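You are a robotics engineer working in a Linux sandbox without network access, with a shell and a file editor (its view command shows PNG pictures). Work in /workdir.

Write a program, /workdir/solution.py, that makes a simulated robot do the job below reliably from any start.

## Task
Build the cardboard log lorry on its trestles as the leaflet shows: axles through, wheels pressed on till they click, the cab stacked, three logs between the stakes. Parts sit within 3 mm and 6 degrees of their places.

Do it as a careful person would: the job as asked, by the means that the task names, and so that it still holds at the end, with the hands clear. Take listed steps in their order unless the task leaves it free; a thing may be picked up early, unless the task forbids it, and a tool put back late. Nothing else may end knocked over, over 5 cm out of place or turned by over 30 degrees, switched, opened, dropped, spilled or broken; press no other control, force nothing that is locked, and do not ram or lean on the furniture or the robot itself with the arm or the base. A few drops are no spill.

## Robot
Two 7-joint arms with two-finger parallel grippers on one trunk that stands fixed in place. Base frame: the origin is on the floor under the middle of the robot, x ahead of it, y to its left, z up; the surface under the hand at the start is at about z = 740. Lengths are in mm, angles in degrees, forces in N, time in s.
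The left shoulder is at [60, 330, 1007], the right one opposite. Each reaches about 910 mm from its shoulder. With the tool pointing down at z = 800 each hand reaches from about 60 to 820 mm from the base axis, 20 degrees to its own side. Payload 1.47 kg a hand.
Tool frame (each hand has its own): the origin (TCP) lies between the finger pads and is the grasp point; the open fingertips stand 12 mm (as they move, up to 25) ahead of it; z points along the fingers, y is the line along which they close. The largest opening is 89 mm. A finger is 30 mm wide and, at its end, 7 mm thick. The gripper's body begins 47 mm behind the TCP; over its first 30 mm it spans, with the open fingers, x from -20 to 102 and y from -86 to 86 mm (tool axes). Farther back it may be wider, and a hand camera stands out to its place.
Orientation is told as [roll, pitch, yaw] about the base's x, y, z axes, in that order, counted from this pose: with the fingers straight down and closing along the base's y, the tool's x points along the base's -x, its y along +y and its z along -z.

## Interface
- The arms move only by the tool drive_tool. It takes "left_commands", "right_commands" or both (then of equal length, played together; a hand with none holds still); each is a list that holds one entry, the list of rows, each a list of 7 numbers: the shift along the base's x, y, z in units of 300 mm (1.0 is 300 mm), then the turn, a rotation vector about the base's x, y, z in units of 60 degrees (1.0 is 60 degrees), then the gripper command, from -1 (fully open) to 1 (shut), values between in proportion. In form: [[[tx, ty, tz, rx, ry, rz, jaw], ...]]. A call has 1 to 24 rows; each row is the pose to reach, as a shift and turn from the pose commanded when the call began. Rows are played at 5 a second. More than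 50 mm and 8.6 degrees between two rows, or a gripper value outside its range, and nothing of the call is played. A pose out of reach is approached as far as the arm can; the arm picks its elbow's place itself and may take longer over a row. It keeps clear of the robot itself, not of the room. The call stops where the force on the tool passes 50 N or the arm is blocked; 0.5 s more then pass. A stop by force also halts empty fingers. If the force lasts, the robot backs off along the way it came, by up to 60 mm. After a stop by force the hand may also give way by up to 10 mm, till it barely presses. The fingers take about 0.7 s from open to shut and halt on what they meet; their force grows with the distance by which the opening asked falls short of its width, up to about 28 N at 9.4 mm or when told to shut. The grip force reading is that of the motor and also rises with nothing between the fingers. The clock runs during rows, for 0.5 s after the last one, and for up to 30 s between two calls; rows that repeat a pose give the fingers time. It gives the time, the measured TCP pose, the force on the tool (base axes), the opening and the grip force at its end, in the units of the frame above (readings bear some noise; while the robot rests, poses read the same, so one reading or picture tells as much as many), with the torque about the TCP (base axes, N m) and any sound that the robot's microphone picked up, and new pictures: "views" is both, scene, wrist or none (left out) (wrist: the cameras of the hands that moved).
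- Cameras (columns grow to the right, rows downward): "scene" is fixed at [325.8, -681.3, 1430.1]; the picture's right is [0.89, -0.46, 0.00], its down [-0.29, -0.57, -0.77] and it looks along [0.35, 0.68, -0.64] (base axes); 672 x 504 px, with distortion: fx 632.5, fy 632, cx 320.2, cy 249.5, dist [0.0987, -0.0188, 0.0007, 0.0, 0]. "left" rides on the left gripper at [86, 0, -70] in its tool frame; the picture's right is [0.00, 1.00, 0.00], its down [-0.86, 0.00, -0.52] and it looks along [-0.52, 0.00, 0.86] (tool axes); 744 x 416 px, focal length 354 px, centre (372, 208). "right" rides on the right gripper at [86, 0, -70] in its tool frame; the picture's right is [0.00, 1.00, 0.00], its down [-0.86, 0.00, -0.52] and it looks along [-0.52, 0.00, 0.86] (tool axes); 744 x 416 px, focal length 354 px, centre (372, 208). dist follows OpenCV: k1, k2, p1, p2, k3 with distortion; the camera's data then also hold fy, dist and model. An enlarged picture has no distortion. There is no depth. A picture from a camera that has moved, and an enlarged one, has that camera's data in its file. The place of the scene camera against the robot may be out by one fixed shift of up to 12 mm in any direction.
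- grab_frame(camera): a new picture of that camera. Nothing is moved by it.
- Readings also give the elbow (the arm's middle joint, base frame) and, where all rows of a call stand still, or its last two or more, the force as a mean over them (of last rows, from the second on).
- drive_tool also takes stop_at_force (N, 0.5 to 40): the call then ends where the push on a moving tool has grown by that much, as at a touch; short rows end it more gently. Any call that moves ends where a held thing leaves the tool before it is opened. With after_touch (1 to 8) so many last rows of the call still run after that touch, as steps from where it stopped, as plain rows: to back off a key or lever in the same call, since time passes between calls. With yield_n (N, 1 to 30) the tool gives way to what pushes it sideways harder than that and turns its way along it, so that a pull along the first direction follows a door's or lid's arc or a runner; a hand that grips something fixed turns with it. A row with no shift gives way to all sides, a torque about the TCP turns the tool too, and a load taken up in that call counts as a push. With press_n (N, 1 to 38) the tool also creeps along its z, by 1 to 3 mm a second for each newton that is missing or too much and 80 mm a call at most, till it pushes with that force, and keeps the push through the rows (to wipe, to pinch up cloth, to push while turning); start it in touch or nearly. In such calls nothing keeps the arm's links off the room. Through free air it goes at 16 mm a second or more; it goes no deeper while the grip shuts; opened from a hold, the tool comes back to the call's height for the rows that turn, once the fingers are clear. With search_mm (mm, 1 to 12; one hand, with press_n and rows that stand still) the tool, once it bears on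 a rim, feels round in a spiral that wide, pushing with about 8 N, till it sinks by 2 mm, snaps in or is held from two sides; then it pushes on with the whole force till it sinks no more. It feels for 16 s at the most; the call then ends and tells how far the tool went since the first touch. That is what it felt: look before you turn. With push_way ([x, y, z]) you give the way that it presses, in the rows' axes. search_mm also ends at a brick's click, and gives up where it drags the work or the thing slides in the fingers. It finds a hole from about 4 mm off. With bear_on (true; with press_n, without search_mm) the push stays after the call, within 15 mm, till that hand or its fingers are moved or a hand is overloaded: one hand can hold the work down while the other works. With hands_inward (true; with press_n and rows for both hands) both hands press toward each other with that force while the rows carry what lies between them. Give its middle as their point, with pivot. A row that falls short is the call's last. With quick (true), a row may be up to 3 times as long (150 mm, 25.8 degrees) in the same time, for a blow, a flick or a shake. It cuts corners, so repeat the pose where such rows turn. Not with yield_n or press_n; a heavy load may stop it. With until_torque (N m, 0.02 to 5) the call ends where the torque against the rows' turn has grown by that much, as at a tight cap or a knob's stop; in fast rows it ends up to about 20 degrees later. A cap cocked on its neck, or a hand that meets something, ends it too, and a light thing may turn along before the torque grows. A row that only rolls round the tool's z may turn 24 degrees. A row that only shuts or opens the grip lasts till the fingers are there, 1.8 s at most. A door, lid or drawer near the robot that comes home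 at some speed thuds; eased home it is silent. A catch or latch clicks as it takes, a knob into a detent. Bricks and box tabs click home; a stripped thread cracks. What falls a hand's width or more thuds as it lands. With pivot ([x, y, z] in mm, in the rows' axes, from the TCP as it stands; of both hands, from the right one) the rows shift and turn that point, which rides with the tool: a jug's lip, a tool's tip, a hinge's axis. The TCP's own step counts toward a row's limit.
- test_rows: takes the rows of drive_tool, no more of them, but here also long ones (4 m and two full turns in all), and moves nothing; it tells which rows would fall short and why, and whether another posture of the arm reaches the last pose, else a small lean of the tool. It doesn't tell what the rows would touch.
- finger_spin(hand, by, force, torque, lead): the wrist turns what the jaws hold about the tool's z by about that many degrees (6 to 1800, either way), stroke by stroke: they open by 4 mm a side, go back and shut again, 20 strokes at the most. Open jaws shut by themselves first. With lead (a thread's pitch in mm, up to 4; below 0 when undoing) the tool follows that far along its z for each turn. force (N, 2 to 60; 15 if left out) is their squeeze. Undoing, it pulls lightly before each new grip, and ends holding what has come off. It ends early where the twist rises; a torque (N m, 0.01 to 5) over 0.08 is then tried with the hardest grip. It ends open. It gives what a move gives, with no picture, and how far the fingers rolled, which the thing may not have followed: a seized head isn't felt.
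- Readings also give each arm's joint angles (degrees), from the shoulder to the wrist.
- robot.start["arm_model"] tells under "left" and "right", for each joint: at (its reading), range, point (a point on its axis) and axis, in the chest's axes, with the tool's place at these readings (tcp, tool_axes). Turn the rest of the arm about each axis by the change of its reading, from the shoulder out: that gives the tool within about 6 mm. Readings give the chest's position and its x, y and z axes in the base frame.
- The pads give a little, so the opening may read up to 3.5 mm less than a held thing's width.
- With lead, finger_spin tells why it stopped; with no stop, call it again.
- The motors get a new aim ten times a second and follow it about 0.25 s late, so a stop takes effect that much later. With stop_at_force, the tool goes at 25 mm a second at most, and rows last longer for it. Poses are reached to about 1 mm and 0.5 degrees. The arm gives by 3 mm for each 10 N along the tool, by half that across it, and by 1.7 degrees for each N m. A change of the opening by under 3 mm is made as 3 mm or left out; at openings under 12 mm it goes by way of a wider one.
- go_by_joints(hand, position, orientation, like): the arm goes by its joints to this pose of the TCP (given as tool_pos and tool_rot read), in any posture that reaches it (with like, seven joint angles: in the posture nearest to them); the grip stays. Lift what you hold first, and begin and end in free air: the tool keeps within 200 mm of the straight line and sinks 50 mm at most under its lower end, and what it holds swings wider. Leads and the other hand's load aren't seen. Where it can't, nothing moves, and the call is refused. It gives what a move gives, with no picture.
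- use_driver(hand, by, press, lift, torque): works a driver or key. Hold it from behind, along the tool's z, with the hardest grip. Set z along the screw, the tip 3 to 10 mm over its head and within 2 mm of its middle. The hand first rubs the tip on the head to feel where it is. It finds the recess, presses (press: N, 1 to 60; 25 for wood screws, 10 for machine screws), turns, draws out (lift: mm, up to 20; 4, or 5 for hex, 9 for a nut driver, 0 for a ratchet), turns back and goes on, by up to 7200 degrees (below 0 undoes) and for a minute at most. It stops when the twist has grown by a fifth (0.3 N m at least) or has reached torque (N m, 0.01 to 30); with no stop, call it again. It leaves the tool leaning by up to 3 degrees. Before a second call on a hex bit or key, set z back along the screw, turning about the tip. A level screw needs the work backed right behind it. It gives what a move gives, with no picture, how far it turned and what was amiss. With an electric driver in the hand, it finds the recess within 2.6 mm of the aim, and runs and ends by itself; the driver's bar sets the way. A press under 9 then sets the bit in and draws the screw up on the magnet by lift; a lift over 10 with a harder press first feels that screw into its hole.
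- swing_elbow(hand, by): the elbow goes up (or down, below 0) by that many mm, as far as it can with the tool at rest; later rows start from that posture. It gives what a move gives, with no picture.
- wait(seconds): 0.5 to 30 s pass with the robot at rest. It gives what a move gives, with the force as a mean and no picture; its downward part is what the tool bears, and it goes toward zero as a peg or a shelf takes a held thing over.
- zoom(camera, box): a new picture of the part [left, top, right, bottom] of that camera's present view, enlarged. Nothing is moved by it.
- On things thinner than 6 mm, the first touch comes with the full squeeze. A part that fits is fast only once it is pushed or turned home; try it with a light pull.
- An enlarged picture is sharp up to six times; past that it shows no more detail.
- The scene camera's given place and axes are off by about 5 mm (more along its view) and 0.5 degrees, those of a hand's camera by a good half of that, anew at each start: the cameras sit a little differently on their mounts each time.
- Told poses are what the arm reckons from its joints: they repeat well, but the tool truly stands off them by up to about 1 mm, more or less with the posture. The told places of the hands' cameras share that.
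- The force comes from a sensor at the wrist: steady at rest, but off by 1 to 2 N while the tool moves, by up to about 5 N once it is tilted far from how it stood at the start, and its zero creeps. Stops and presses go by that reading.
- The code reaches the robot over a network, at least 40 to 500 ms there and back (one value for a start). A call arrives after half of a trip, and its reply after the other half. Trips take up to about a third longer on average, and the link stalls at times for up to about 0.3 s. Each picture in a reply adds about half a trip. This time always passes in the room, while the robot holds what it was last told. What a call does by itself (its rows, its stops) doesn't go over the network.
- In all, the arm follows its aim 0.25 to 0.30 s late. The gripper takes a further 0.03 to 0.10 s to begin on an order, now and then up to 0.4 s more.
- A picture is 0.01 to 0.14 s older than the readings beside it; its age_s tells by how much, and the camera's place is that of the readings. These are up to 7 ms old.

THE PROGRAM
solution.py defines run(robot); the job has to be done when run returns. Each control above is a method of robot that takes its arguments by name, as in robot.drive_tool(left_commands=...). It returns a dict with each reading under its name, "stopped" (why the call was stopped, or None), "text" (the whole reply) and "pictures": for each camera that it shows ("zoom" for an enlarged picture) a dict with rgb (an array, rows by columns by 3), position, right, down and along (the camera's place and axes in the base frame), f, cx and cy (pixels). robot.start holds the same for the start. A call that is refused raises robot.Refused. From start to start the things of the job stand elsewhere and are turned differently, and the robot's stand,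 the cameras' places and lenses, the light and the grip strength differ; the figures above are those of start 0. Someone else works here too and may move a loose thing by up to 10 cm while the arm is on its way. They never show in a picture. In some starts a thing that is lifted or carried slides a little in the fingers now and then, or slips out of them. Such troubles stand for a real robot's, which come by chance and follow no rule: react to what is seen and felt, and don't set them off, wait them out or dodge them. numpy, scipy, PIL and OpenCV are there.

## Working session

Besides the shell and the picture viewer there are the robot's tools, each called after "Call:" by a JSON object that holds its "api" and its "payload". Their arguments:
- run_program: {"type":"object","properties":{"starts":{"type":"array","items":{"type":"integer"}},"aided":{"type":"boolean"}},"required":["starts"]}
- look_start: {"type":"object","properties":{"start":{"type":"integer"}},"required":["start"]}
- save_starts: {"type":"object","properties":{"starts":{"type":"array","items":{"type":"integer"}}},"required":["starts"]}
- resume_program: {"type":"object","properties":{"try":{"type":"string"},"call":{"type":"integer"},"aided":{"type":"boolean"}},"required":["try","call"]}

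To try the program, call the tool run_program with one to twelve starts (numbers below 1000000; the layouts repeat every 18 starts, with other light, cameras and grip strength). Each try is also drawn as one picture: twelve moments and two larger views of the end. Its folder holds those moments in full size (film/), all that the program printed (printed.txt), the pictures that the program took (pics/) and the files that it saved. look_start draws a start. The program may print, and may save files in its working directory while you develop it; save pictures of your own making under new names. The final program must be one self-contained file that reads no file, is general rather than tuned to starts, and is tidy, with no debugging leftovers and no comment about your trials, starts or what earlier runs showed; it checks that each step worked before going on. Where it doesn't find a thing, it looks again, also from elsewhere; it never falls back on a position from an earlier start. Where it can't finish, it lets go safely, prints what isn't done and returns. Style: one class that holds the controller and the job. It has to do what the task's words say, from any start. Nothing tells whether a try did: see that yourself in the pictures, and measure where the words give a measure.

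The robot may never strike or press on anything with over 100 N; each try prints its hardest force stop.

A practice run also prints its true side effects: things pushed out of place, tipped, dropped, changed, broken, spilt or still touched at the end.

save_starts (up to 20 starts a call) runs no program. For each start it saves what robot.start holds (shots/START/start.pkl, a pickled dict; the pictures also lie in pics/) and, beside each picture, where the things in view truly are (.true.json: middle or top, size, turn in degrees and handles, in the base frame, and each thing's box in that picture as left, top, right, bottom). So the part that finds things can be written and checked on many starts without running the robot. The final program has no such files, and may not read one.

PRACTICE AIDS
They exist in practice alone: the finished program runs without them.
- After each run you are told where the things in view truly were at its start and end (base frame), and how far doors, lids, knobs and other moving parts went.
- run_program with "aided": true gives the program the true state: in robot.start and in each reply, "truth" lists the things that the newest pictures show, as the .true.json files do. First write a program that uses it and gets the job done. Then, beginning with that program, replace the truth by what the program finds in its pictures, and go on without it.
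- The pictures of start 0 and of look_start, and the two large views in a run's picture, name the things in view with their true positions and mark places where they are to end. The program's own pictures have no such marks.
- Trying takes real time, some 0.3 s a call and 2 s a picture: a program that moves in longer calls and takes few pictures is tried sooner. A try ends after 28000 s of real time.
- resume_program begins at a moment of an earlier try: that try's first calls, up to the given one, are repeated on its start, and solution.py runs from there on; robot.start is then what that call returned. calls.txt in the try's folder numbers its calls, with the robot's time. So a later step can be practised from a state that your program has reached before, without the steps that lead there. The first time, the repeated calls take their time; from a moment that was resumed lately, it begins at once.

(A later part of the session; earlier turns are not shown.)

```bash
cd /workdir/dev && cat c_ctrl.py
```

```text
class LorryBuilder:
    """The controller of both arms, and the job."""

    def __init__(self, robot):
        self.robot = robot
        self.reply = robot.start
        self.aim = {hand: self.told(hand) for hand in SIDE}           # commanded tool poses, base frame
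        self.gap = dict.fromkeys(SIDE, WIDE_OPEN)                     # commanded openings
        self.load = dict.fromkeys(SIDE)                               # what each hand holds, and how
        self.mount, self.world = {}, {}                               # camera on the tool; mat in the base frame
        self.chassis, self.parts, self.holders = None, [], []
        self.handled = set()                                          # kinds that may have left their holders
        self.doubted, self.balked = [], np.zeros((0, 4, 4))           # places and tool poses where picks failed
        self.clicks, self.cracks = 0, 0                               # sounds heard so far
        self.seats = leaflet_steps()

    # ------------------------------------------------------------------------------------------ readings

    def told(self, hand):
        """The tool's pose in the base frame, as the arm tells it."""
        frame = pose(self.reply[hand + "_tool_pos"])
        frame[:3, :3] = Rotation.from_euler("xyz", self.reply[hand + "_tool_rot"], degrees=True).as_matrix()
        return frame @ DOWN

    def tool(self, hand):
        """The tool's pose on the mat, as that arm reckons it."""
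        return inv(self.world[hand]) @ self.told(hand)

    def aimed(self, hand):
        return inv(self.world[hand]) @ self.aim[hand]

    def opening(self, hand):
        return self.reply[hand + "_grip_width"]

    def force(self, hand):
        return np.array(self.reply[hand + "_contact_force"]) @ self.world[hand][:3, :3]

    def holds(self, hand):
        """Whether the fingers still bear on their load."""
        load = self.load[hand]
        return self.reply[hand + "_grasp_force"] > 0.4 * load.force and self.opening(hand) > load.opening - 2.5

    # ------------------------------------------------------------------------------------------ room

    def things(self, *without):
        """The boxes of the chassis and of all parts at rest."""
        known = [part for part in [self.chassis] + self.parts if part is not None and part.state != "held"]
        return [solid for part in known if all(part is not other for other in without)
                for solid in part_boxes(part.kind, part.pose)]

    def obstacles(self, *without):
        return self.things(*without) + self.holders + SURROUNDINGS

    def hand_and_load(self, hand, tool):
        load = self.load[hand]
        carried = part_boxes(load.part.kind, tool @ inv(load.grasp)) if load else []
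        return hand_boxes(tool, max(self.opening(hand), self.gap[hand])) + carried

    def loose(self, *kinds):
        return [part for part in self.parts if part.state == "loose" and part.kind in kinds]

    # ------------------------------------------------------------------------------------------ moving

    def wrist(self, hand, tool):
        """For a tool pose: the last joint's angle from its end stop, and how far the arm is stretched."""
        tool = self.world[hand] @ tool
        arm = apply(tool, -WRIST[0] * Z) - SHOULDERS[hand]
        along = arm @ tool[:3, 2]
        stretch = np.hypot(norm(arm - along * tool[:3, 2]) - WRIST[1], along)
        return SIDE[hand] * (yaw_and_lean(tool)[0] - heading(arm)) % 360, stretch

    def reaches(self, hand, tool):
        twist, stretch = self.wrist(hand, tool)
        return 15 < twist < 345 and 210 < stretch < 630 and angle(tool[:3, 2], -Z) < 66

    def drive(self, paths, **options):
        """Play a path of tool poses for each hand named. Tells whether the call ran to its end."""
        commands = {}
        for hand, path in paths.items():
            start, jaw = self.aim[hand], float(np.clip(1 - 2 * self.gap[hand] / WIDE_OPEN, -1, 1))
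            rows = [self.world[hand] @ row for row in path]
            commands[hand + "_commands"] = [[[*map(float, (row[:3, 3] - start[:3, 3]) / 300),
                                              *map(float, turn_of(row @ inv(start)) / 60), jaw] for row in rows]]
        self.reply = self.robot.drive_tool(**commands, **options)
        heard = str(self.reply.get("heard"))
        self.clicks += "snap" in heard or "click" in heard
        self.cracks += "crack" in heard
        if self.reply["stopped"]:
            self.aim = {hand: self.told(hand) for hand in SIDE}
        else:
            self.aim.update({hand: self.world[hand] @ path[-1] for hand, path in paths.items()})
        return not self.reply["stopped"]

    def path(self, hand, stops, pace=40.0):
        """Rows from the commanded pose through the stops; the wrist turns the way that its joint allows."""
        rows = [self.aimed(hand)]
        twist = self.wrist(hand, rows[0])[0]
        twist += 360 * np.round((self.reply[hand + "_joint angles"][6] + 180 - twist) / 360)
        for end in stops:
            start = rows[-1]
            (yaw, lean), (end_yaw, end_lean) = yaw_and_lean(start), yaw_and_lean(end)
            turn, way = (end_yaw - yaw + 180) % 360 - 180, (end - start)[:3, 3]
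            if abs(turn) > 5 or norm(way[:2]) > 60:
                end_twist = self.wrist(hand, end)[0]
                turn += 360 * np.round((SIDE[hand] * (end_twist - twist) - turn) / 360)
                twist = end_twist
            count = int(np.ceil(max(norm(way) / pace, np.hypot(turn, norm(end_lean - lean)) / 7.5, 1)))
            rows += [tool_at(start[:3, 3] + way * k, yaw + turn * k, lean + (end_lean - lean) * k)
                     for k in np.arange(1, count + 1) / count]
        return rows[1:]

    def move(self, hand, *stops, pace=40.0, **options):
        rows = self.path(hand, stops, pace)
        return all(self.drive({hand: rows[k:k + 24]}, **options) for k in range(0, len(rows), 24))

    def lag(self, hand):
        """How far the commanded place lies from the tool."""
        return (self.aimed(hand) - self.tool(hand))[:3, 3]

    def steer(self, hand, goal, **options):
        """Move to the goal, allowing for how far the arm stands off its aim."""
        return self.move(hand, moved(goal, self.lag(hand)), **options)

    def back_off(self, hand, *shifts, pace=12.0):
        """Move by these shifts, one after the other."""
        return self.move(hand, *(moved(self.aimed(hand), by) for by in np.cumsum(shifts, axis=0)), pace=pace)

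    def grip(self, hand, opening):
        self.gap[hand] = opening
        self.drive({hand: [self.aimed(hand)]})

    def route(self, hand, goal):
        """The stops of a clear way to the goal: straight, or else up, over and down."""
        start = self.aimed(hand)
        cloud, boxes = skin(self.hand_and_load(hand, np.eye(4))), self.obstacles()

        def clear(rows):
            return all(gaps(apply(row, cloud), boxes).min() > 14 for row in rows)

        if clear([start] + self.path(hand, [goal], 15)):
            return [goal]
        for height in np.arange(max(start[2, 3], goal[2, 3]), 330, 20):
            stops = [moved(end, (height - end[2, 3]) * Z) for end in (start, goal)]
            if clear([row for row in self.path(hand, stops, 15) if row[2, 3] > height - 0.1]):
                return stops + [goal]
        return [moved(end, (330 - end[2, 3]) * Z) for end in (start, goal)] + [goal]

    def travel(self, hand, goal, then=()):
        """Go through free air to the goal; the other hand makes way for that and for the poses `then`."""
        for attempt in range(3):
            if attempt == 2 and then:
                self.park(OTHER[hand])
                self.park(hand)
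            stops = self.route(hand, goal)
            cloud = skin(self.hand_and_load(hand, np.eye(4)))
            other = self.hand_and_load(OTHER[hand], self.tool(OTHER[hand]))
            if any(gaps(apply(row, cloud), other).min() < 25 for row in self.path(hand, stops) + list(then)):
                self.park(OTHER[hand])
            self.move(hand, *stops)
            if norm(self.lag(hand)) > 1.6 or norm(turn_of(self.aim[hand] @ inv(self.told(hand)))) > 1:
                self.aim[hand] = self.told(hand)
            if self.load[hand] and not self.holds(hand):
                return False
            miss = inv(goal) @ self.tool(hand)
            if norm(miss[:3, 3]) < 3 and norm(turn_of(miss)) < 2:
                return True
        return False

    def winding(self, hand):
        """How far the upper arm is rolled from having the elbow on top; much of it brings joints to their stops."""
        return abs(self.reply[hand + "_joint angles"][2])

    def park(self, hand):
        """Put the hand out of the way, with its elbow on top."""
        self.move(hand, *self.route(hand, tool_at((-90, SIDE[hand] * 310, 200), SIDE[hand] * 80)))
        if self.winding(hand) > 20 and self.tool(hand)[2, 3] > 190:
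            joints = self.reply[hand + "_joint angles"]
            with suppress(self.robot.Refused):
                self.reply = self.robot.go_by_joints(hand=hand, position=(self.told(hand)[:3, 3] + 20 * Z).tolist(),
                                                     orientation=self.reply[hand + "_tool_rot"],
                                                     like=[0, 0, 0, joints[3], 0, 80, joints[6]])
        self.aim[hand] = self.told(hand)

    # ------------------------------------------------------------------------------------------ looking

    @staticmethod
    def told_camera(picture):
        frame = pose(picture["position"])
        frame[:3, :3] = Rotation.from_matrix(np.array([picture[k] for k in ("right", "down", "along")]).T).as_matrix()
        return frame

    @staticmethod
    def view_of(picture, camera, blockers=()):
        return SimpleNamespace(rgb=picture["rgb"].astype(np.float32), pose=camera, f=picture["f"], range=np.inf,
                               colours=None, centre=np.array([picture["cx"], picture["cy"]]), blockers=list(blockers))

    def blockers(self, hand):
        """The boxes of both hands that may hide things from this hand's camera."""
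        return (finger_boxes(self.tool(hand), self.opening(hand), 1.0)
                + hand_boxes(self.tool(OTHER[hand]), self.opening(OTHER[hand]), 1.0))

    def look(self, hand, doubt=1.5):
        """A picture from the hand, located on the grid; this also corrects where the arm reckons the mat."""
        picture = self.robot.grab_frame(camera=hand)["pictures"][hand]
        view = self.view_of(picture, self.tool(hand) @ self.mount[hand], self.blockers(hand) + self.things())
        view.hand, view.colours = hand, colours_of(view.rgb)
        if locate(view, doubt):
            self.world[hand] = self.told(hand) @ self.mount[hand] @ inv(view.pose)
        view.blockers = self.blockers(hand)
        return view

    def zoom(self, view, points, margin):
        """An enlarged picture of those points, from where the view was taken."""
        points = points[in_picture(view, points)]
        if len(points) == 0:
            return view
        pixels, depth = project(view, points)
        size = np.array(view.rgb.shape[1::-1], float)
        low, high = pixels.min(axis=0), pixels.max(axis=0)
        share = max(((high - low + 2 * margin * view.f / depth.mean()) / size).max(), 1 / 6)
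        if share > 0.7:
            return view
        half = size / 2 * share
        middle = np.clip((low + high) / 2, half, size - half)
        reply = self.robot.zoom(camera=view.hand, box=[float(v) for v in (*(middle - half), *(middle + half))])
        return self.view_of(reply["pictures"]["zoom"], view.pose, view.blockers)

    def close_ups(self, views, part, margin=6.0):
        """Enlarged pictures of the part; the cameras must still be where the views were taken."""
        others = self.things(part)
        return [self.zoom(view, visible_outline(view, part.kind, part.pose, others)[0], margin) for view in views]

    def find_mat(self):
        """Place the mat roughly from the first pictures; with too little of it in them, look from higher up."""
        guess = pose((560, 0, TABLE_TOP + MAT_THICKNESS))
        self.world = dict.fromkeys(SIDE, guess)
        pictures = list(self.robot.start["pictures"].values())
        for hand in SIDE:
            self.mount[hand] = inv(self.told(hand)) @ self.told_camera(self.robot.start["pictures"][hand])
        for attempt in range(3):
            views = [self.view_of(picture, inv(guess) @ self.told_camera(picture)) for picture in pictures]
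            place, score = mat_place(views, 240, np.arange(-45, 45.1, 1.5))
            if score > 0.6:
                self.world = dict.fromkeys(SIDE, guess @ place)
                return
            for hand in SIDE:
                self.move(hand, tool_at((-200 + 80 * attempt, SIDE[hand] * 250, 400), SIDE[hand] * 15))
                pictures.append(self.robot.grab_frame(camera=hand)["pictures"][hand])
        raise RuntimeError("the mat was not found")

    def round_about(self, hand, centre, yaws):
        """Tool poses from which the camera looks at the place from several sides, drawn in to the arm's reach."""
        inward = unit((apply(inv(self.world[hand]), SHOULDERS[hand]) - [*centre[:2], 0]) * [1, 1, 0])
        for yaw in yaws:
            ideal = tool_at((*centre[:2], 185), SIDE[hand] * yaw) @ pose(95 * X)
            tools = [moved(ideal, k * inward, np.cross(inward, Z) * max(k, 0) / 8)
                     for k in (0, 15, -20, 30, -40, 45, 60, 90, -80)]
            yield from [tool for tool in tools if self.reaches(hand, tool)][:1]

    def calibrate(self, hand):
        """Look over the hand's half of the mat, and find from that how its camera truly sits on it."""
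        told_mount, samples, views = self.mount[hand], [], []
        for tool, doubt in zip(self.round_about(hand, (-10, SIDE[hand] * 190), (15, 65, 160, 255)), (8, 4, 3, 3)):
            self.travel(hand, tool)
            views.append(self.look(hand, doubt))
            samples.append((self.told(hand), views[-1].pose))
            world = self.world[hand]

            def misfit(x):
                mat, mount = moved(world, x[:3], x[3:6]), moved(told_mount, x[6:9], x[9:])
                errors = [inv(told) @ mat @ camera @ inv(mount) for told, camera in samples]
                return np.concatenate([np.r_[error[:3, 3] / 0.4, turn_of(error) / 0.08] for error in errors]
                                      + [x[6:9] / 4, x[9:] / 0.4, [(mat[2, 3] - TABLE_TOP - MAT_THICKNESS) / 0.8]])

            x = least_squares(misfit, np.zeros(12)).x
            self.mount[hand] = moved(told_mount, x[6:9], x[9:])
            self.world[hand] = self.told(hand) @ self.mount[hand] @ inv(views[-1].pose)
        self.mount[hand] = moved(self.mount[hand], -jaw_middle(views, self.mount[hand], self.opening(hand)) * Y)
        self.world[hand] = self.told(hand) @ self.mount[hand] @ inv(views[-1].pose)
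        return views

    # ------------------------------------------------------------------------------------------ finding parts

    def take_stock(self, views):
        """Forget the loose parts that are no longer where they were, and find those that are missing."""
        if self.missing("chassis"):
            for frame in find(views, "chassis", 1, []):
                self.chassis = SimpleNamespace(kind="chassis", pose=frame, state="fitted")
        for part in self.loose(*KIT):
            (score,), points = likeness(views, part.kind, part.pose, np.zeros((1, 3)), 1.5, self.things(part))
            if points > 120 and score < 0.4:
                self.forget(part)
        for kind in filter(self.missing, KIT):
            supports = self.things() + self.holders if kind in self.handled else []
            for frame in find(views, kind, self.missing(kind), self.things(), supports, self.doubted):
                if kind == "wheel" and frame[1, 1] > frame[2, 1]:      # the face toward the chassis is the inner one
                    frame = frame @ HALF_TURN
                self.parts.append(SimpleNamespace(kind=kind, pose=frame, home=frame, state="loose"))
                if kind not in self.handled:
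                    self.holders += holder_boxes(kind, frame)

    def missing(self, kind):
        if kind == "chassis":
            return self.chassis is None
        return KIT[kind] - sum(part.kind == kind for part in self.parts)

    def forget(self, part):
        self.parts = [other for other in self.parts if other is not part]

    def look_round(self, hand, centre):
        """Views of a place from four sides."""
        self.gap[hand], views = WIDE_OPEN, []
        self.park(OTHER[hand])
        for tool in self.round_about(hand, centre, (35, 110, 185, 260)):
            self.travel(hand, tool)
            views.append(self.look(hand))
        return views

    def search(self, kind, near):
        """Look for a missing part: round the place given, then over both halves of the mat and its middle."""
        side = np.sign(near[1]) or 1.0
        for centre in (np.clip(near[:2], (-60, -250), (40, 250)), (-10, side * 200), (-10, -side * 200), (0, 0)):
            self.take_stock(self.look_round("left" if centre[1] > 0 else "right", centre))
            if not self.missing(kind):
                return

    def survey(self):
        """Find the mat, calibrate both cameras on it, and find the chassis and the parts."""
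        self.find_mat()
        views = []
        if self.winding("left") > 20:
            self.park("left")
        for hand in SIDE:
            self.park(OTHER[hand])
            views += self.calibrate(hand)
        self.take_stock(views)
        if self.missing("chassis"):
            self.search("chassis", np.zeros(3))
        if self.missing("chassis"):
            raise RuntimeError("the chassis was not found")

    def refit(self, views, part, spread):
        """Fit a part at rest to the views. Tells whether it is there."""
        found, share, count = fit(views, part.kind, part.pose, spread, others=self.things(part),
                                  reaches=(3, 2, 1.2, 0.7, 0.5))
        if share < 0.5 or count < 15:
            return False
        part.pose = found
        return True

    def refit_chassis(self, views):
        """Follow the chassis, which can slide on its trestles, with all that sits on it. Tells whether it was seen."""
        before, best = self.chassis.pose, (None, 0.5)
        others = [solid for part in self.parts for solid in part_boxes(part.kind, part.pose)]
        for across in (0, -5, 5, -10, 10):
            guess = pose(before[:3, 3] * [1, 1, 0] + across * Y, heading(before[:3, 0]) * Z)
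            found, share, count = fit(views, "chassis", guess, (1, 2, 0.2, 0.15, 0.15, 1), others=others,
                                      reaches=(4, 3, 2, 1.2, 0.7, 0.5))
            if share > best[1] and count > 40:
                best = (found, share)
            if best[1] > 0.72:
                break
        if best[0] is None:
            return False
        for part in [self.chassis] + self.parts:
            if part.state == "fitted":
                part.pose = best[0] @ inv(before) @ part.pose
        return True

    def vantage(self, hand, kind, frame, poses, near, marks, vain):
        """A tool pose like `near` from which this hand sees the marks and a part that the other hand holds.

        It is clear of the other hand at all of its `poses`, and unlike those that were tried in `vain`.
        """
        holder, target = OTHER[hand], apply(frame, centre_of(kind))
        taken = [hand_boxes(tool, self.opening(holder)) for tool in poses]
        cloud, things, obstacles = skin(hand_boxes(np.eye(4), WIDE_OPEN)), self.things(), self.obstacles()
        across = np.eye(3) - np.outer(frame[:3, 1], frame[:3, 1]) * (kind in ("axle", *RODS))
        first = unit(across @ (apply(poses[0], self.mount[holder][:3, 3]) - target))
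        best = (-np.inf, None)
        for yaw, slope, distance in lattice(np.arange(0, 360, 10), (28, 40, 52), (250, 330)):
            ahead = apply(pose(turn=yaw * Z), X)
            eye = target + distance * (np.sin(np.radians(slope)) * Z - np.cos(np.radians(slope)) * ahead)
            tool = tool_at(eye, yaw, (52 - slope) * np.cross(ahead, Z)) @ pose(-self.mount[hand][:3, 3])
            if (SIDE[hand] * (eye - target)[1] < 50 or not self.reaches(hand, tool) or hidden(marks, eye, things).any()
                    or any(norm((tool - other)[:3, 3]) < 90 for other in vain)):
                continue
            points = apply(frame, outline(kind, apply(inv(frame), eye))[:, :3])
            in_sight = np.sum(~hidden(points, eye, taken[0] + things))
            parallax = norm(np.cross(first, unit(across @ (eye - target))))
            score = (np.log(1 + in_sight * parallax) - distance / 1000 - norm((tool - near)[:3, 3]) / 1500
                     - abs(self.wrist(hand, tool)[0] - self.wrist(hand, near)[0]) / 400)
            if score > best[0]:
                points = apply(tool, cloud)
                if gaps(points, sum(taken, [])).min() > 45 and gaps(points, obstacles).min() > 25:
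                    best = (score, tool)
        return best[1]

    def measure(self, hand):
        """Find with both cameras how the load sits in the fingers. Returns the views if that succeeds."""
        load = self.load[hand]
        part, views = load.part, [self.look(each) for each in SIDE]
        tool = self.tool(hand)
        part.pose = tool @ inv(load.grasp)
        squash = max(1 - self.opening(hand) / load.width, 0) * (part.kind in ("wheel", "axle"))
        close_ups = self.close_ups(views, part, 12)
        found, share, count = fit_held(close_ups, part.kind, part.pose, tool, self.things(), squash)
        if share < (0.5 if part.kind == "wheel" else 0.68) or count < 35:
            return None
        part.pose, load.grasp = found, inv(found) @ tool
        return views if self.refit_chassis(views) else None
```

```bash
cd /workdir/dev && sed -n 1,260p d_job.py
```

```text
    # ------------------------------------------------------------------------------------------ planning

    def stance(self, hand, part, frame, grasp, opening, way, near):
        """The cheapest way to have the part at that pose in this grasp: cost, the tool's pose, its least gap.

        Loose cab blocks in the way count for less than other things, since they can be set aside.
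        """
        movable = [other for other in self.loose("bonnet", "window") if other is not part]
        fixed = self.obstacles(part, *movable)
        soft = [solid for other in movable for solid in part_boxes(other.kind, other.pose)]
        cloud = skin(hand_boxes(np.eye(4), opening))
        best = (np.inf, None, -np.inf)
        for same in symmetries(part.kind):
            tool = level(part.kind, frame) @ same @ grasp
            cost = (0.03 * angle(tool[:3, 2], -Z) + 0.15 * abs(90 - angle(tool[:3, 1], Z))
                    + 0.01 * abs(self.wrist(hand, tool)[0] - self.wrist(hand, near)[0])
                    + 0.1 * max(abs(self.wrist(hand, tool)[0] - 180) - 135, 0)
                    + 25 * sum(norm(skew[:3, 3]) < 6 and norm(turn_of(skew)) < 15 for skew in inv(tool) @ self.balked))
            if cost < best[0] and self.reaches(hand, tool) and abs(tool[2, 1]) < 0.7:
                back = self.way_up(tool) if way is None else way
                points = np.vstack([apply(tool, cloud) + k * back for k in (0, 8, 20)])
                room = gaps(points, fixed)
                cost += np.sum(0.2 * np.maximum(7 - room, 0) + 25 * np.maximum(0.6 - room, 0))
                cost += np.sum(np.clip(2 * (7 - gaps(points, soft)), 0, 14))
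                if cost < best[0]:
                    best = (cost, tool, room.min())
        return best

    @staticmethod
    def way_up(tool):
        """The steepest way along which open fingers leave what lies between them."""
        return unit(Z - tool[:3, 1] * tool[2, 1])

    def plan(self, hand, part, goal, way):
        """The best grasp with which the hand can both take the part and hold it at the goal."""
        best = SimpleNamespace(cost=np.inf)
        for grasp, width, cost in grasps(part.kind):
            if cost < best.cost:
                pick = self.stance(hand, part, part.pose, grasp, width + 9, None, self.tool(hand))
                if cost + pick[0] < best.cost:
                    put = self.stance(hand, part, goal, grasp, width + 3, way, pick[1])
                    if cost + pick[0] + put[0] < best.cost:
                        best = SimpleNamespace(cost=cost + pick[0] + put[0], hand=hand, grasp=grasp, width=width,
                                               goal=goal, pick=pick[1], put=put[1], room=pick[2])
        return best

    def seat_pose(self, seat):
        """Where the seat now is; a wheel's seat is on its axle."""
        if seat.kind == "wheel":
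            return seat.axle.part.pose @ pose(-2 * WHEEL_Y * Y) @ HALF_TURN
        return self.chassis.pose @ seat.pose

    def way_of(self, seat):
        return self.chassis.pose[:3, :3] @ seat.way

    def hand_at(self, frame):
        return "left" if frame[1, 3] > 0 else "right"

    def work_zones(self, without=None):
        """The room that axles and wheels need, where they lie and on their way to the chassis."""
        zones = [box(level(part.kind, part.pose), (-34, -34, -25), (34, 34, 25))
                 for part in self.loose("wheel", "axle") if part is not without]
        for seat in self.seats:
            if seat.part is None and seat.kind in ("wheel", "axle"):
                zones.append(box(self.chassis.pose @ seat.pose, (-32, 0, -25), (32, seat.mouth + 45, 25)))
        return zones

    def free_spot(self, part, hand):
        """A clear place on the hand's side of the mat, and the poses in which the part may be laid there."""
        rest, _ = resting_poses(part.kind)[part.kind in ("roof", "stake")]
        spots = lattice(np.arange(-110, 111, 10), SIDE[hand] * np.arange(-60, 311, 10), [20])
        room = np.minimum(distances(spots, self.things(part) + self.holders),
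                          distances(spots, self.work_zones(part)) + 12)
        spot = spots[np.argmax(np.minimum(room, 66) - 0.01 * norm(spots - part.pose[:3, 3]))]
        yaws = {"axle": [0], "wheel": [180], "log": [90]}.get(part.kind, (0, 90, 180, 270))
        return [pose(spot * [1, 1, 0], yaw * Z) @ pose(-centre_of(part.kind) * [1, 1, 0]) @ rest for yaw in yaws]

    # ------------------------------------------------------------------------------------------ handling

    def pick(self, part, plan):
        """Take the part as planned. Tells whether the hand now holds it."""
        hand, up = plan.hand, self.way_up(plan.pick)
        part.pose = plan.pick @ inv(plan.grasp)
        self.gap[hand] = WIDE_OPEN if part.kind in BLOCKS else plan.width + 24
        if not self.travel(hand, moved(plan.pick, (62 - min(plan.pick[2, 3], 35)) * up + 15 * Z), [plan.pick]):
            return False
        views = self.close_ups([self.look(hand)], part)
        if not any(self.refit(views, part, (3, 3, 0.4, tilt, tilt, 3)) for tilt in (0.5, 4)):
            self.doubted.append(part.pose[:3, 3])
            self.forget(part)
            return False
        tool = part.pose @ plan.grasp
        self.gap[hand] = plan.width + 9
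        self.handled.add(part.kind)
        self.steer(hand, moved(tool, 24 * up))
        if not self.steer(hand, tool, pace=5, stop_at_force=TOUCH):
            self.balked = np.append(self.balked, [tool], axis=0)
            self.back_off(hand, 40 * up)
            self.forget(part)
            return False
        astray = inv(tool) @ self.tool(hand)                           # closing, the pads take out the rest of it
        grasp = plan.grasp @ pose(astray[:3, 3] * [1, 0, 1], turn_of(astray) * Y)
        self.grip(hand, max(plan.width - SQUEEZE[part.kind], 0))
        force, opening = self.reply[hand + "_grasp_force"], self.opening(hand)
        self.load[hand], part.state = SimpleNamespace(part=part, grasp=grasp, force=force, opening=opening,
                                                      width=plan.width), "held"
        if force < 3 or not 0.4 * plan.width < opening < plan.width + 2:
            self.balked = np.append(self.balked, [tool], axis=0)
            self.lose(hand)
            return False
        gripped = self.aimed(hand)
        if not self.move(hand, moved(gripped, self.way_out(part)), pace=4, stop_at_force=FIRM) and self.holds(hand):
            self.move(hand, gripped, pace=3, stop_at_force=TOUCH)
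            self.let_go(hand, "loose")
            self.back_off(hand, 45 * Z)
            return False
        return True

    def way_out(self, part):
        """The shift that frees a part: back along a seat's way in if it lies in one, or else up."""
        for seat in self.seats:
            astray, way = (part.pose - self.chassis.pose @ seat.pose)[:3, 3], self.way_of(seat)
            if seat.kind == part.kind and norm(np.cross(astray, way)) < 6 and -10 < astray @ way < seat.mouth + 2:
                return (seat.mouth + 10 - astray @ way) * way
        return 18 * Z

    def let_go(self, hand, state):
        """Open the fingers just enough to free the load, and note where it then lies."""
        load, self.load[hand] = self.load[hand], None
        load.part.pose, load.part.state = self.tool(hand) @ inv(load.grasp), state
        self.grip(hand, load.width + (3 if load.width > 12 else 8))

    def lose(self, hand):
        """Give up a load that is not in the fingers as it should be, and draw the hand back."""
        part = self.load[hand].part
        self.let_go(hand, "loose")
        self.forget(part)
        self.back_off(hand, 45 * Z)

    def lay_down(self, hand, goal):
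        """Set the load down on the mat. Tells whether it got there."""
        load = self.load[hand]
        _, tool, room = self.stance(hand, load.part, goal, load.grasp, load.width + 3, None, self.tool(hand))
        if room < 0 or not self.travel(hand, moved(tool, 50 * Z), [tool]):
            return False
        self.move(hand, moved(tool, 16 * Z), pace=5, stop_at_force=TOUCH)
        self.steer(hand, moved(tool, 0.3 * Z), pace=4, stop_at_force=TOUCH)
        if (self.tool(hand) - tool)[2, 3] > 3:
            self.back_off(hand, 30 * Z)
            return False
        self.let_go(hand, "loose")
        self.back_off(hand, 15 * Z, 30 * Z)
        return True

    def put_back(self, hand):
        """Be rid of the load: lay it where it was found, or on a free spot, or else on whatever is below it."""
        part = self.load[hand].part
        for goal in [part.home] + self.free_spot(part, hand):
            if self.holds(hand) and self.lay_down(hand, goal):
                return
        if self.holds(hand):
            self.move(hand, moved(self.aimed(hand), -self.aimed(hand)[2, 3] * Z), pace=5, stop_at_force=TOUCH)
        self.lose(hand)

    def plan_aside(self, part):
        """The best plan to move a part to a free spot."""
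        side = {"axle": "left", "wheel": "right"}.get(part.kind, self.hand_at(part.pose))
        goals = self.free_spot(part, side)
        for hand in (side, OTHER[side]):
            best = min((self.plan(hand, part, goal, None) for goal in goals), key=lambda plan: plan.cost)
            if np.isfinite(best.cost):
                break
        return best

    def set_aside(self, part, plan):
        """Move a part to a free spot as planned. Tells whether that went well."""
        if not (np.isfinite(plan.cost) and self.pick(part, plan)):
            return False
        part.home = plan.goal
        self.put_back(plan.hand)
        return any(part is other for other in self.parts)

    def in_the_way(self, part, seat, plan):
        """A loose block that hinders this plan, if there is one."""
        needed = hand_boxes(plan.pick, plan.width + 9) + (self.work_zones() if seat.kind in ("wheel", "axle") else [])
        for other in self.loose("bonnet", "window"):
            if other is not part and gaps(skin(part_boxes(other.kind, other.pose)), needed).min() < 1.5:
                return other
        return None

    def way_in(self, hand, seat):
        """The tool's pose at which the load is let go, and the one from which it starts in."""
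        load, way = self.load[hand], self.way_of(seat)
        for short in seat.shorts:
            _, tool, room = self.stance(hand, load.part, moved(self.seat_pose(seat), short * way), load.grasp,
                                        load.width + 3, way, self.tool(hand))
            if room > 0.4:
                return tool, moved(tool, (seat.mouth + HOVER - short) * way)
        return None, None

    def hover(self, hand, ready, way, tool):
        """Bring the load to the pose from which it goes in along `way` till the tool is at `tool`."""
        if norm((ready - self.tool(hand))[:3, 3]) < 15:
            return True
        if way[2] > 0.5:
            return self.travel(hand, ready, [tool])
        if not self.travel(hand, moved(ready, 40 * Z), [tool]):
            return False
        if not self.move(hand, ready, pace=5, stop_at_force=TOUCH):
            self.back_off(hand, 45 * Z)
            return False
        return True

    def insert(self, hand, seat):
        """Bring the load to its seat, sight it in, slide it home and let go. Tells whether all of that went well."""
        load, helper = self.load[hand], OTHER[hand]
        part, way, vain = load.part, self.way_of(seat), []
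        for _ in range(4):
            near, peg = self.tool(helper), np.zeros((0, 3))
            if seat.kind == "wheel":
                axle = seat.axle.part
                axle.pose = self.seat_pose(seat.axle) @ pose(-WHEEL_Y * Y, -AXLE_SAG * X) @ pose(WHEEL_Y * Y)
                near, peg = pusher(axle.pose), apply(axle.pose, [(0, k - AXLE_TIP, 3.5) for k in (0, 8)])
            tool, ready = self.way_in(hand, seat)
            if tool is None or not self.hover(hand, ready, way, tool):
                return False
            post = self.vantage(helper, part.kind, ready @ inv(load.grasp), [ready, tool], near, peg, vain)
            if post is not None:
                self.gap[helper] = WIDE_OPEN
                self.travel(helper, post)
            if not (self.hover(hand, ready, way, tool) and self.holds(hand)):
                return False
            views = self.measure(hand)
            if views is None:
                vain.append(self.tool(helper))
                continue
            if seat.kind == "wheel":
                self.refit([self.zoom(view, peg, 12) for view in views], axle, (0.4, 2, 0.3, 0.2, 0.01, 0.3))
                self.brace(helper, axle.pose, 0.5)
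            tool, ready = self.way_in(hand, seat)
            if tool is None or not self.hover(hand, ready, way, tool):
                return False
            entered = self.slide_in(hand, tool, way, norm((ready - tool)[:3, 3]) - HOVER, seat.lead)
            if entered and (seat.kind != "log" or self.sits_firm(hand, tool)):
                self.let_go(hand, "fitted")
                short = (part.pose - self.seat_pose(seat))[:3, 3] @ way
                part.pose = moved(self.seat_pose(seat), short * way * (way[2] < 0.5))
                self.leave(hand, way)
                return True
            if not self.holds(hand):
                return False
            self.move(hand, moved(self.aimed(hand), ((ready - self.aimed(hand))[:3, 3] @ way) * way), pace=5)
            if seat.kind == "wheel":
                self.push_axle(helper, seat.axle)
        return False

    def give_up(self, hand, seat):
        """End an insertion that failed. Tells whether the part slipped out of the fingers into its seat's way."""
        part, way = self.load[hand].part, self.way_of(seat)
```

```bash
cd /workdir/dev && sed -n 260,490p d_job.py
```

```text
        part, way = self.load[hand].part, self.way_of(seat)
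        astray = (self.tool(hand) @ inv(self.load[hand].grasp) - self.seat_pose(seat))[:3, 3]
        if self.holds(hand) or norm(np.cross(astray, way)) > 15:
            self.put_back(hand)
            return False
        self.let_go(hand, "fitted")
        self.leave(hand, way)
        seat.part = part
        if self.check(hand, seat) is None:
            self.forget(part)
            seat.part = None
        return seat.part is not None

    def leave(self, hand, way):
        """Draw the open fingers back from a part that came in along that way."""
        self.back_off(hand, *([12 * way, 14 * (way + Z)] if way[2] < 0.5 else [16 * way, 26 * way]))

    def sits_firm(self, hand, tool):
        """Look whether the load came down with the tool to that pose, sitting in the fingers as it was last seen."""
        load = self.load[hand]
        expected = self.tool(hand) @ inv(load.grasp)
        if (self.tool(hand) - tool)[2, 3] > 3 or not self.holds(hand) or self.measure(hand) is None:
            return False
        return norm(np.cross(Z, (load.part.pose - expected)[:3, 3])) < 1.5

    def slide_in(self, hand, tool, way, depth, lead):
        """Steer the load to the mouth, `depth` before the tool's last pose, and slide it in as far as it goes lightly.

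        Tells whether it got in by `lead` at least; in that stretch, a part that meets a rim is tried a little aside.
        """
        lags = []
        for before in (9, 6, 3):
            aim = moved(tool, np.mean(lags or [self.lag(hand)], axis=0))
            if not self.move(hand, moved(aim, (depth + before) * way), pace=5, stop_at_force=TOUCH):
                return False
            lags.append(self.lag(hand))
        rest, start = self.force(hand), depth + 3
        for distance, turn in PECKS:
            aside = distance * apply(pose(turn=turn * way), unit(np.cross(X, way)))
            aside[2] = max(aside[2], -1)                                                   # a tyre just clears the mat
            aim = moved(tool, np.mean(lags[-3:], axis=0) + aside)
            going = self.move(hand, moved(aim, start * way), moved(aim, max(depth - lead, 0) * way),
                              pace=1.5, stop_at_force=FIRM)
            if going and (self.force(hand) - rest) @ way < 1.2:
                self.move(hand, aim, pace=4, stop_at_force=FIRM)
                return self.holds(hand)
            start = (self.tool(hand) - tool)[:3, 3] @ way + 5
            self.move(hand, moved(aim, start * way), pace=4)
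            lags = lags * going + [self.lag(hand) + GIVE * (self.force(hand) - rest)]          # a stop resets the aim
            if not self.holds(hand):
                break
        return False

    def brace(self, hand, hub, gap):
        """Bring the shut fingers to that gap from a wheel's outer face."""
        tool, out = pusher(hub), hub[:3, 1]
        self.gap[hand] = 0
        if norm((tool - self.tool(hand))[:3, 3]) > 12:
            self.travel(hand, moved(tool, 14 * out + 35 * Z), [tool])
            self.move(hand, moved(tool, 10 * out), pace=5, stop_at_force=TOUCH)
        return self.steer(hand, moved(tool, gap * out), pace=3, stop_at_force=TOUCH)

    def push_axle(self, hand, seat):
        """Push an axle the rest of its way with the shut fingers."""
        self.brace(hand, seat.part.pose, 2)
        seat.part.pose = self.seat_pose(seat)
        out = seat.part.pose[:3, 1]
        self.steer(hand, pusher(moved(seat.part.pose, 0.4 * out)), pace=3, stop_at_force=FIRM)
        self.back_off(hand, 10 * out, 20 * Z + 10 * out)

    def press_wheel(self, hand, seat):
        """Press the wheel on between both hands, evenly and a little harder each time. Tells whether it clicked.

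        Arms that bear on something also push across, so each step takes that out again.
        """
        axle, helper, edge = seat.axle.part, OTHER[hand], 15 * X + fingertip(0) * Z
        self.brace(helper, axle.pose, 0.3)
        self.brace(hand, seat.part.pose, 1)
        axis = axle.pose[:3, 1]
        inward, across = {hand: axis, helper: -axis}, np.eye(3) - np.outer(axis, axis)
        rest, start = ({each: read(each) for each in SIDE} for read in (self.force, self.aimed))
        hubs, clicks = {each: apply(self.tool(each), edge) for each in SIDE}, self.clicks
        for _ in range(36):
            force = {each: self.force(each) - rest[each] for each in SIDE}
            push = {each: -force[each] @ inward[each] for each in SIDE}
            if self.clicks > clicks or max(push.values()) > HARDEST_PRESS:
                break
            paths = {}
            for each in SIDE:
                ahead = 3.0 if min(push.values()) > 1.5 else 1.5 * (push[each] < 1.5) * (1 if each == hand else 0.3)
                step = (across @ (0.7 * (hubs[each] - apply(self.tool(each), edge)) + GIVE * force[each])
                        + inward[each] * (ahead + 0.5 * (push[OTHER[each]] - push[each])))
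                paths[each] = [moved(self.aimed(each), share * step) for share in (0.5, 1)]
            if not self.drive(paths):
                break
        paths = {}
        for each in SIDE:                                              # ease the push off evenly, then draw back
            eased = moved(start[each], inward[each] * (inward[each] @ (self.tool(each) - start[each])[:3, 3]))
            paths[each] = [moved(eased, share * (self.aimed(each) - eased)[:3, 3]) for share in np.linspace(1, 0, 7)]
            paths[each] += [moved(eased, -k * inward[each] + max(k - 10, 0) * 2 * Z) for k in (4, 10, 16, 22)]
        self.drive(paths)
        if self.clicks > clicks:
            axle.pose = self.seat_pose(seat.axle)
        seat.part.pose = self.seat_pose(seat)
        return self.clicks > clicks

    # ------------------------------------------------------------------------------------------ the job

    def in_place(self, seat, views):
        """Whether the views show the seat's part in its place; None if they don't show it at all."""
        part, goal = seat.part, self.chassis.pose @ seat.pose
        if not self.refit(views, part, (2, 2, 1, 1, 1, 1)):
            return None
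        distance, turn = offset(seat.kind, part.pose, goal)
        if seat.kind in ("axle", "wheel"):
            part.pose = goal @ pose(apply(inv(goal), part.pose[:3, 3]) * Y)
        return distance < 2.8 and turn < 5.5

    def check(self, hand, seat):
        """Look whether the seat's part sits in its place; in doubt look again from all round, and along its way in."""
        views = [self.look(each) for each in SIDE]
        self.refit_chassis(views)
        if self.in_place(seat, self.close_ups(views, seat.part)):
            return True
        views = self.look_round(hand, self.seat_pose(seat)[:3, 3])
        if not self.refit_chassis(views):
            raise RuntimeError("the chassis no longer sits on its trestles")
        goal, shifts = self.seat_pose(seat), np.arange(0, seat.mouth + 1)[:, None] * self.way_of(seat)
        scores = likeness(views, seat.kind, goal, shifts, 1.5, self.things(seat.part))[0] - 0.005 * norm(shifts)
        seat.part.pose = moved(goal, shifts[scores.argmax()])
        return self.in_place(seat, views)

    def secure(self, hand, seat):
        """Push the part home if its kind needs that. Tells whether it then sits right; None if it is gone."""
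        for _ in range(2 if seat.kind in ("axle", "wheel") else 1):
            if seat.kind == "wheel" and self.press_wheel(hand, seat):
                return True
            if seat.kind == "axle":
                self.push_axle(hand, seat)
            verdict = self.check(hand, seat)
            if verdict is None or (verdict and seat.kind != "wheel"):
                return verdict
        return False

    def take_off(self, seat):
        """Take a part that sits badly off the lorry and lay it back. Tells whether it came off."""
        part = seat.part
        part.state, hand = "loose", self.hand_at(part.home)
        plan = self.plan(hand, part, part.home, None)
        if np.isfinite(plan.cost) and plan.room > -0.5 and self.pick(part, plan):
            self.put_back(hand)
            if seat.kind == "wheel":                                   # it may click with its other face inward
                part.pose = part.home = part.pose @ HALF_TURN
        elif any(part is other for other in self.parts):
            part.state = "fitted"
            return False
        return True

    def choose(self, seat):
        """The loose part that is best fitted to the seat, and the plan for it."""
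        way = self.way_of(seat)
        goal = moved(self.seat_pose(seat), seat.shorts[-1] * way)
        options = []
        for part in self.loose(seat.kind):
            first = self.hand_at(goal if way[2] < 0.5 else part.pose)
            plan = self.plan(first, part, goal, way)
            if plan.cost > AWKWARD and way[2] > 0.5:
                plan = min(plan, self.plan(OTHER[first], part, goal, way), key=lambda plan: plan.cost)
            options.append((plan.cost + 0.01 * norm((part.pose - goal)[:3, 3]), part, plan))
        if not options:
            raise RuntimeError(f"no {seat.kind} was found")
        return min(options, key=lambda option: option[0])[1:]

    def install(self, seat):
        """Fetch a part and fit it to the seat; look round and start over when that goes wrong."""
        trouble_at = self.seat_pose(seat)[:3, 3] if not self.loose(seat.kind) else None
        for _ in range(10):
            for hand in SIDE:
                if self.winding(hand) > 60:
                    self.park(hand)
            if trouble_at is not None:
                self.search(seat.kind, trouble_at)
            part, plan = self.choose(seat)
            trouble_at = part.pose[:3, 3]
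            hindrance = self.in_the_way(part, seat, plan) if np.isfinite(plan.cost) else None
            if hindrance:
                trouble_at = None if self.set_aside(hindrance, self.plan_aside(hindrance)) else hindrance.pose[:3, 3]
            elif plan.cost > AWKWARD and (aside := self.plan_aside(part)).cost < plan.cost - 20:
                trouble_at = None if self.set_aside(part, aside) else trouble_at
            elif not np.isfinite(plan.cost):
                self.doubted.append(trouble_at)
                self.forget(part)
            elif self.pick(part, plan):
                hand = plan.hand
                inserted, trouble_at = self.insert(hand, seat), (trouble_at + self.tool(hand)[:3, 3]) / 2
                if not inserted and not self.give_up(hand, seat):
                    continue
                seat.part = part
                seat.done = self.secure(hand, seat)
                if seat.done is None:
                    self.forget(part)
                elif seat.done or not self.take_off(seat):
                    return
                seat.part = None
        raise RuntimeError(f"the {seat.name} could not be fitted")

    def build(self):
        """Do the leaflet's steps in their order, clear the hands away, and say how far that got."""
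        try:
            self.survey()
            for seat in self.seats:
                self.install(seat)
        except (RuntimeError, self.robot.Refused) as trouble:
            print("Stopped:", trouble)
        for hand in SIDE:
            if self.load[hand]:
                self.put_back(hand)
            self.park(hand)
        undone = [seat.name for seat in self.seats if not seat.done]
        print("Not done: " + ", ".join(undone) if undone else "The lorry is built.")
        if self.cracks:
            print("A crack was heard: a part may be broken.")


def run(robot):
    LorryBuilder(robot).build()
```

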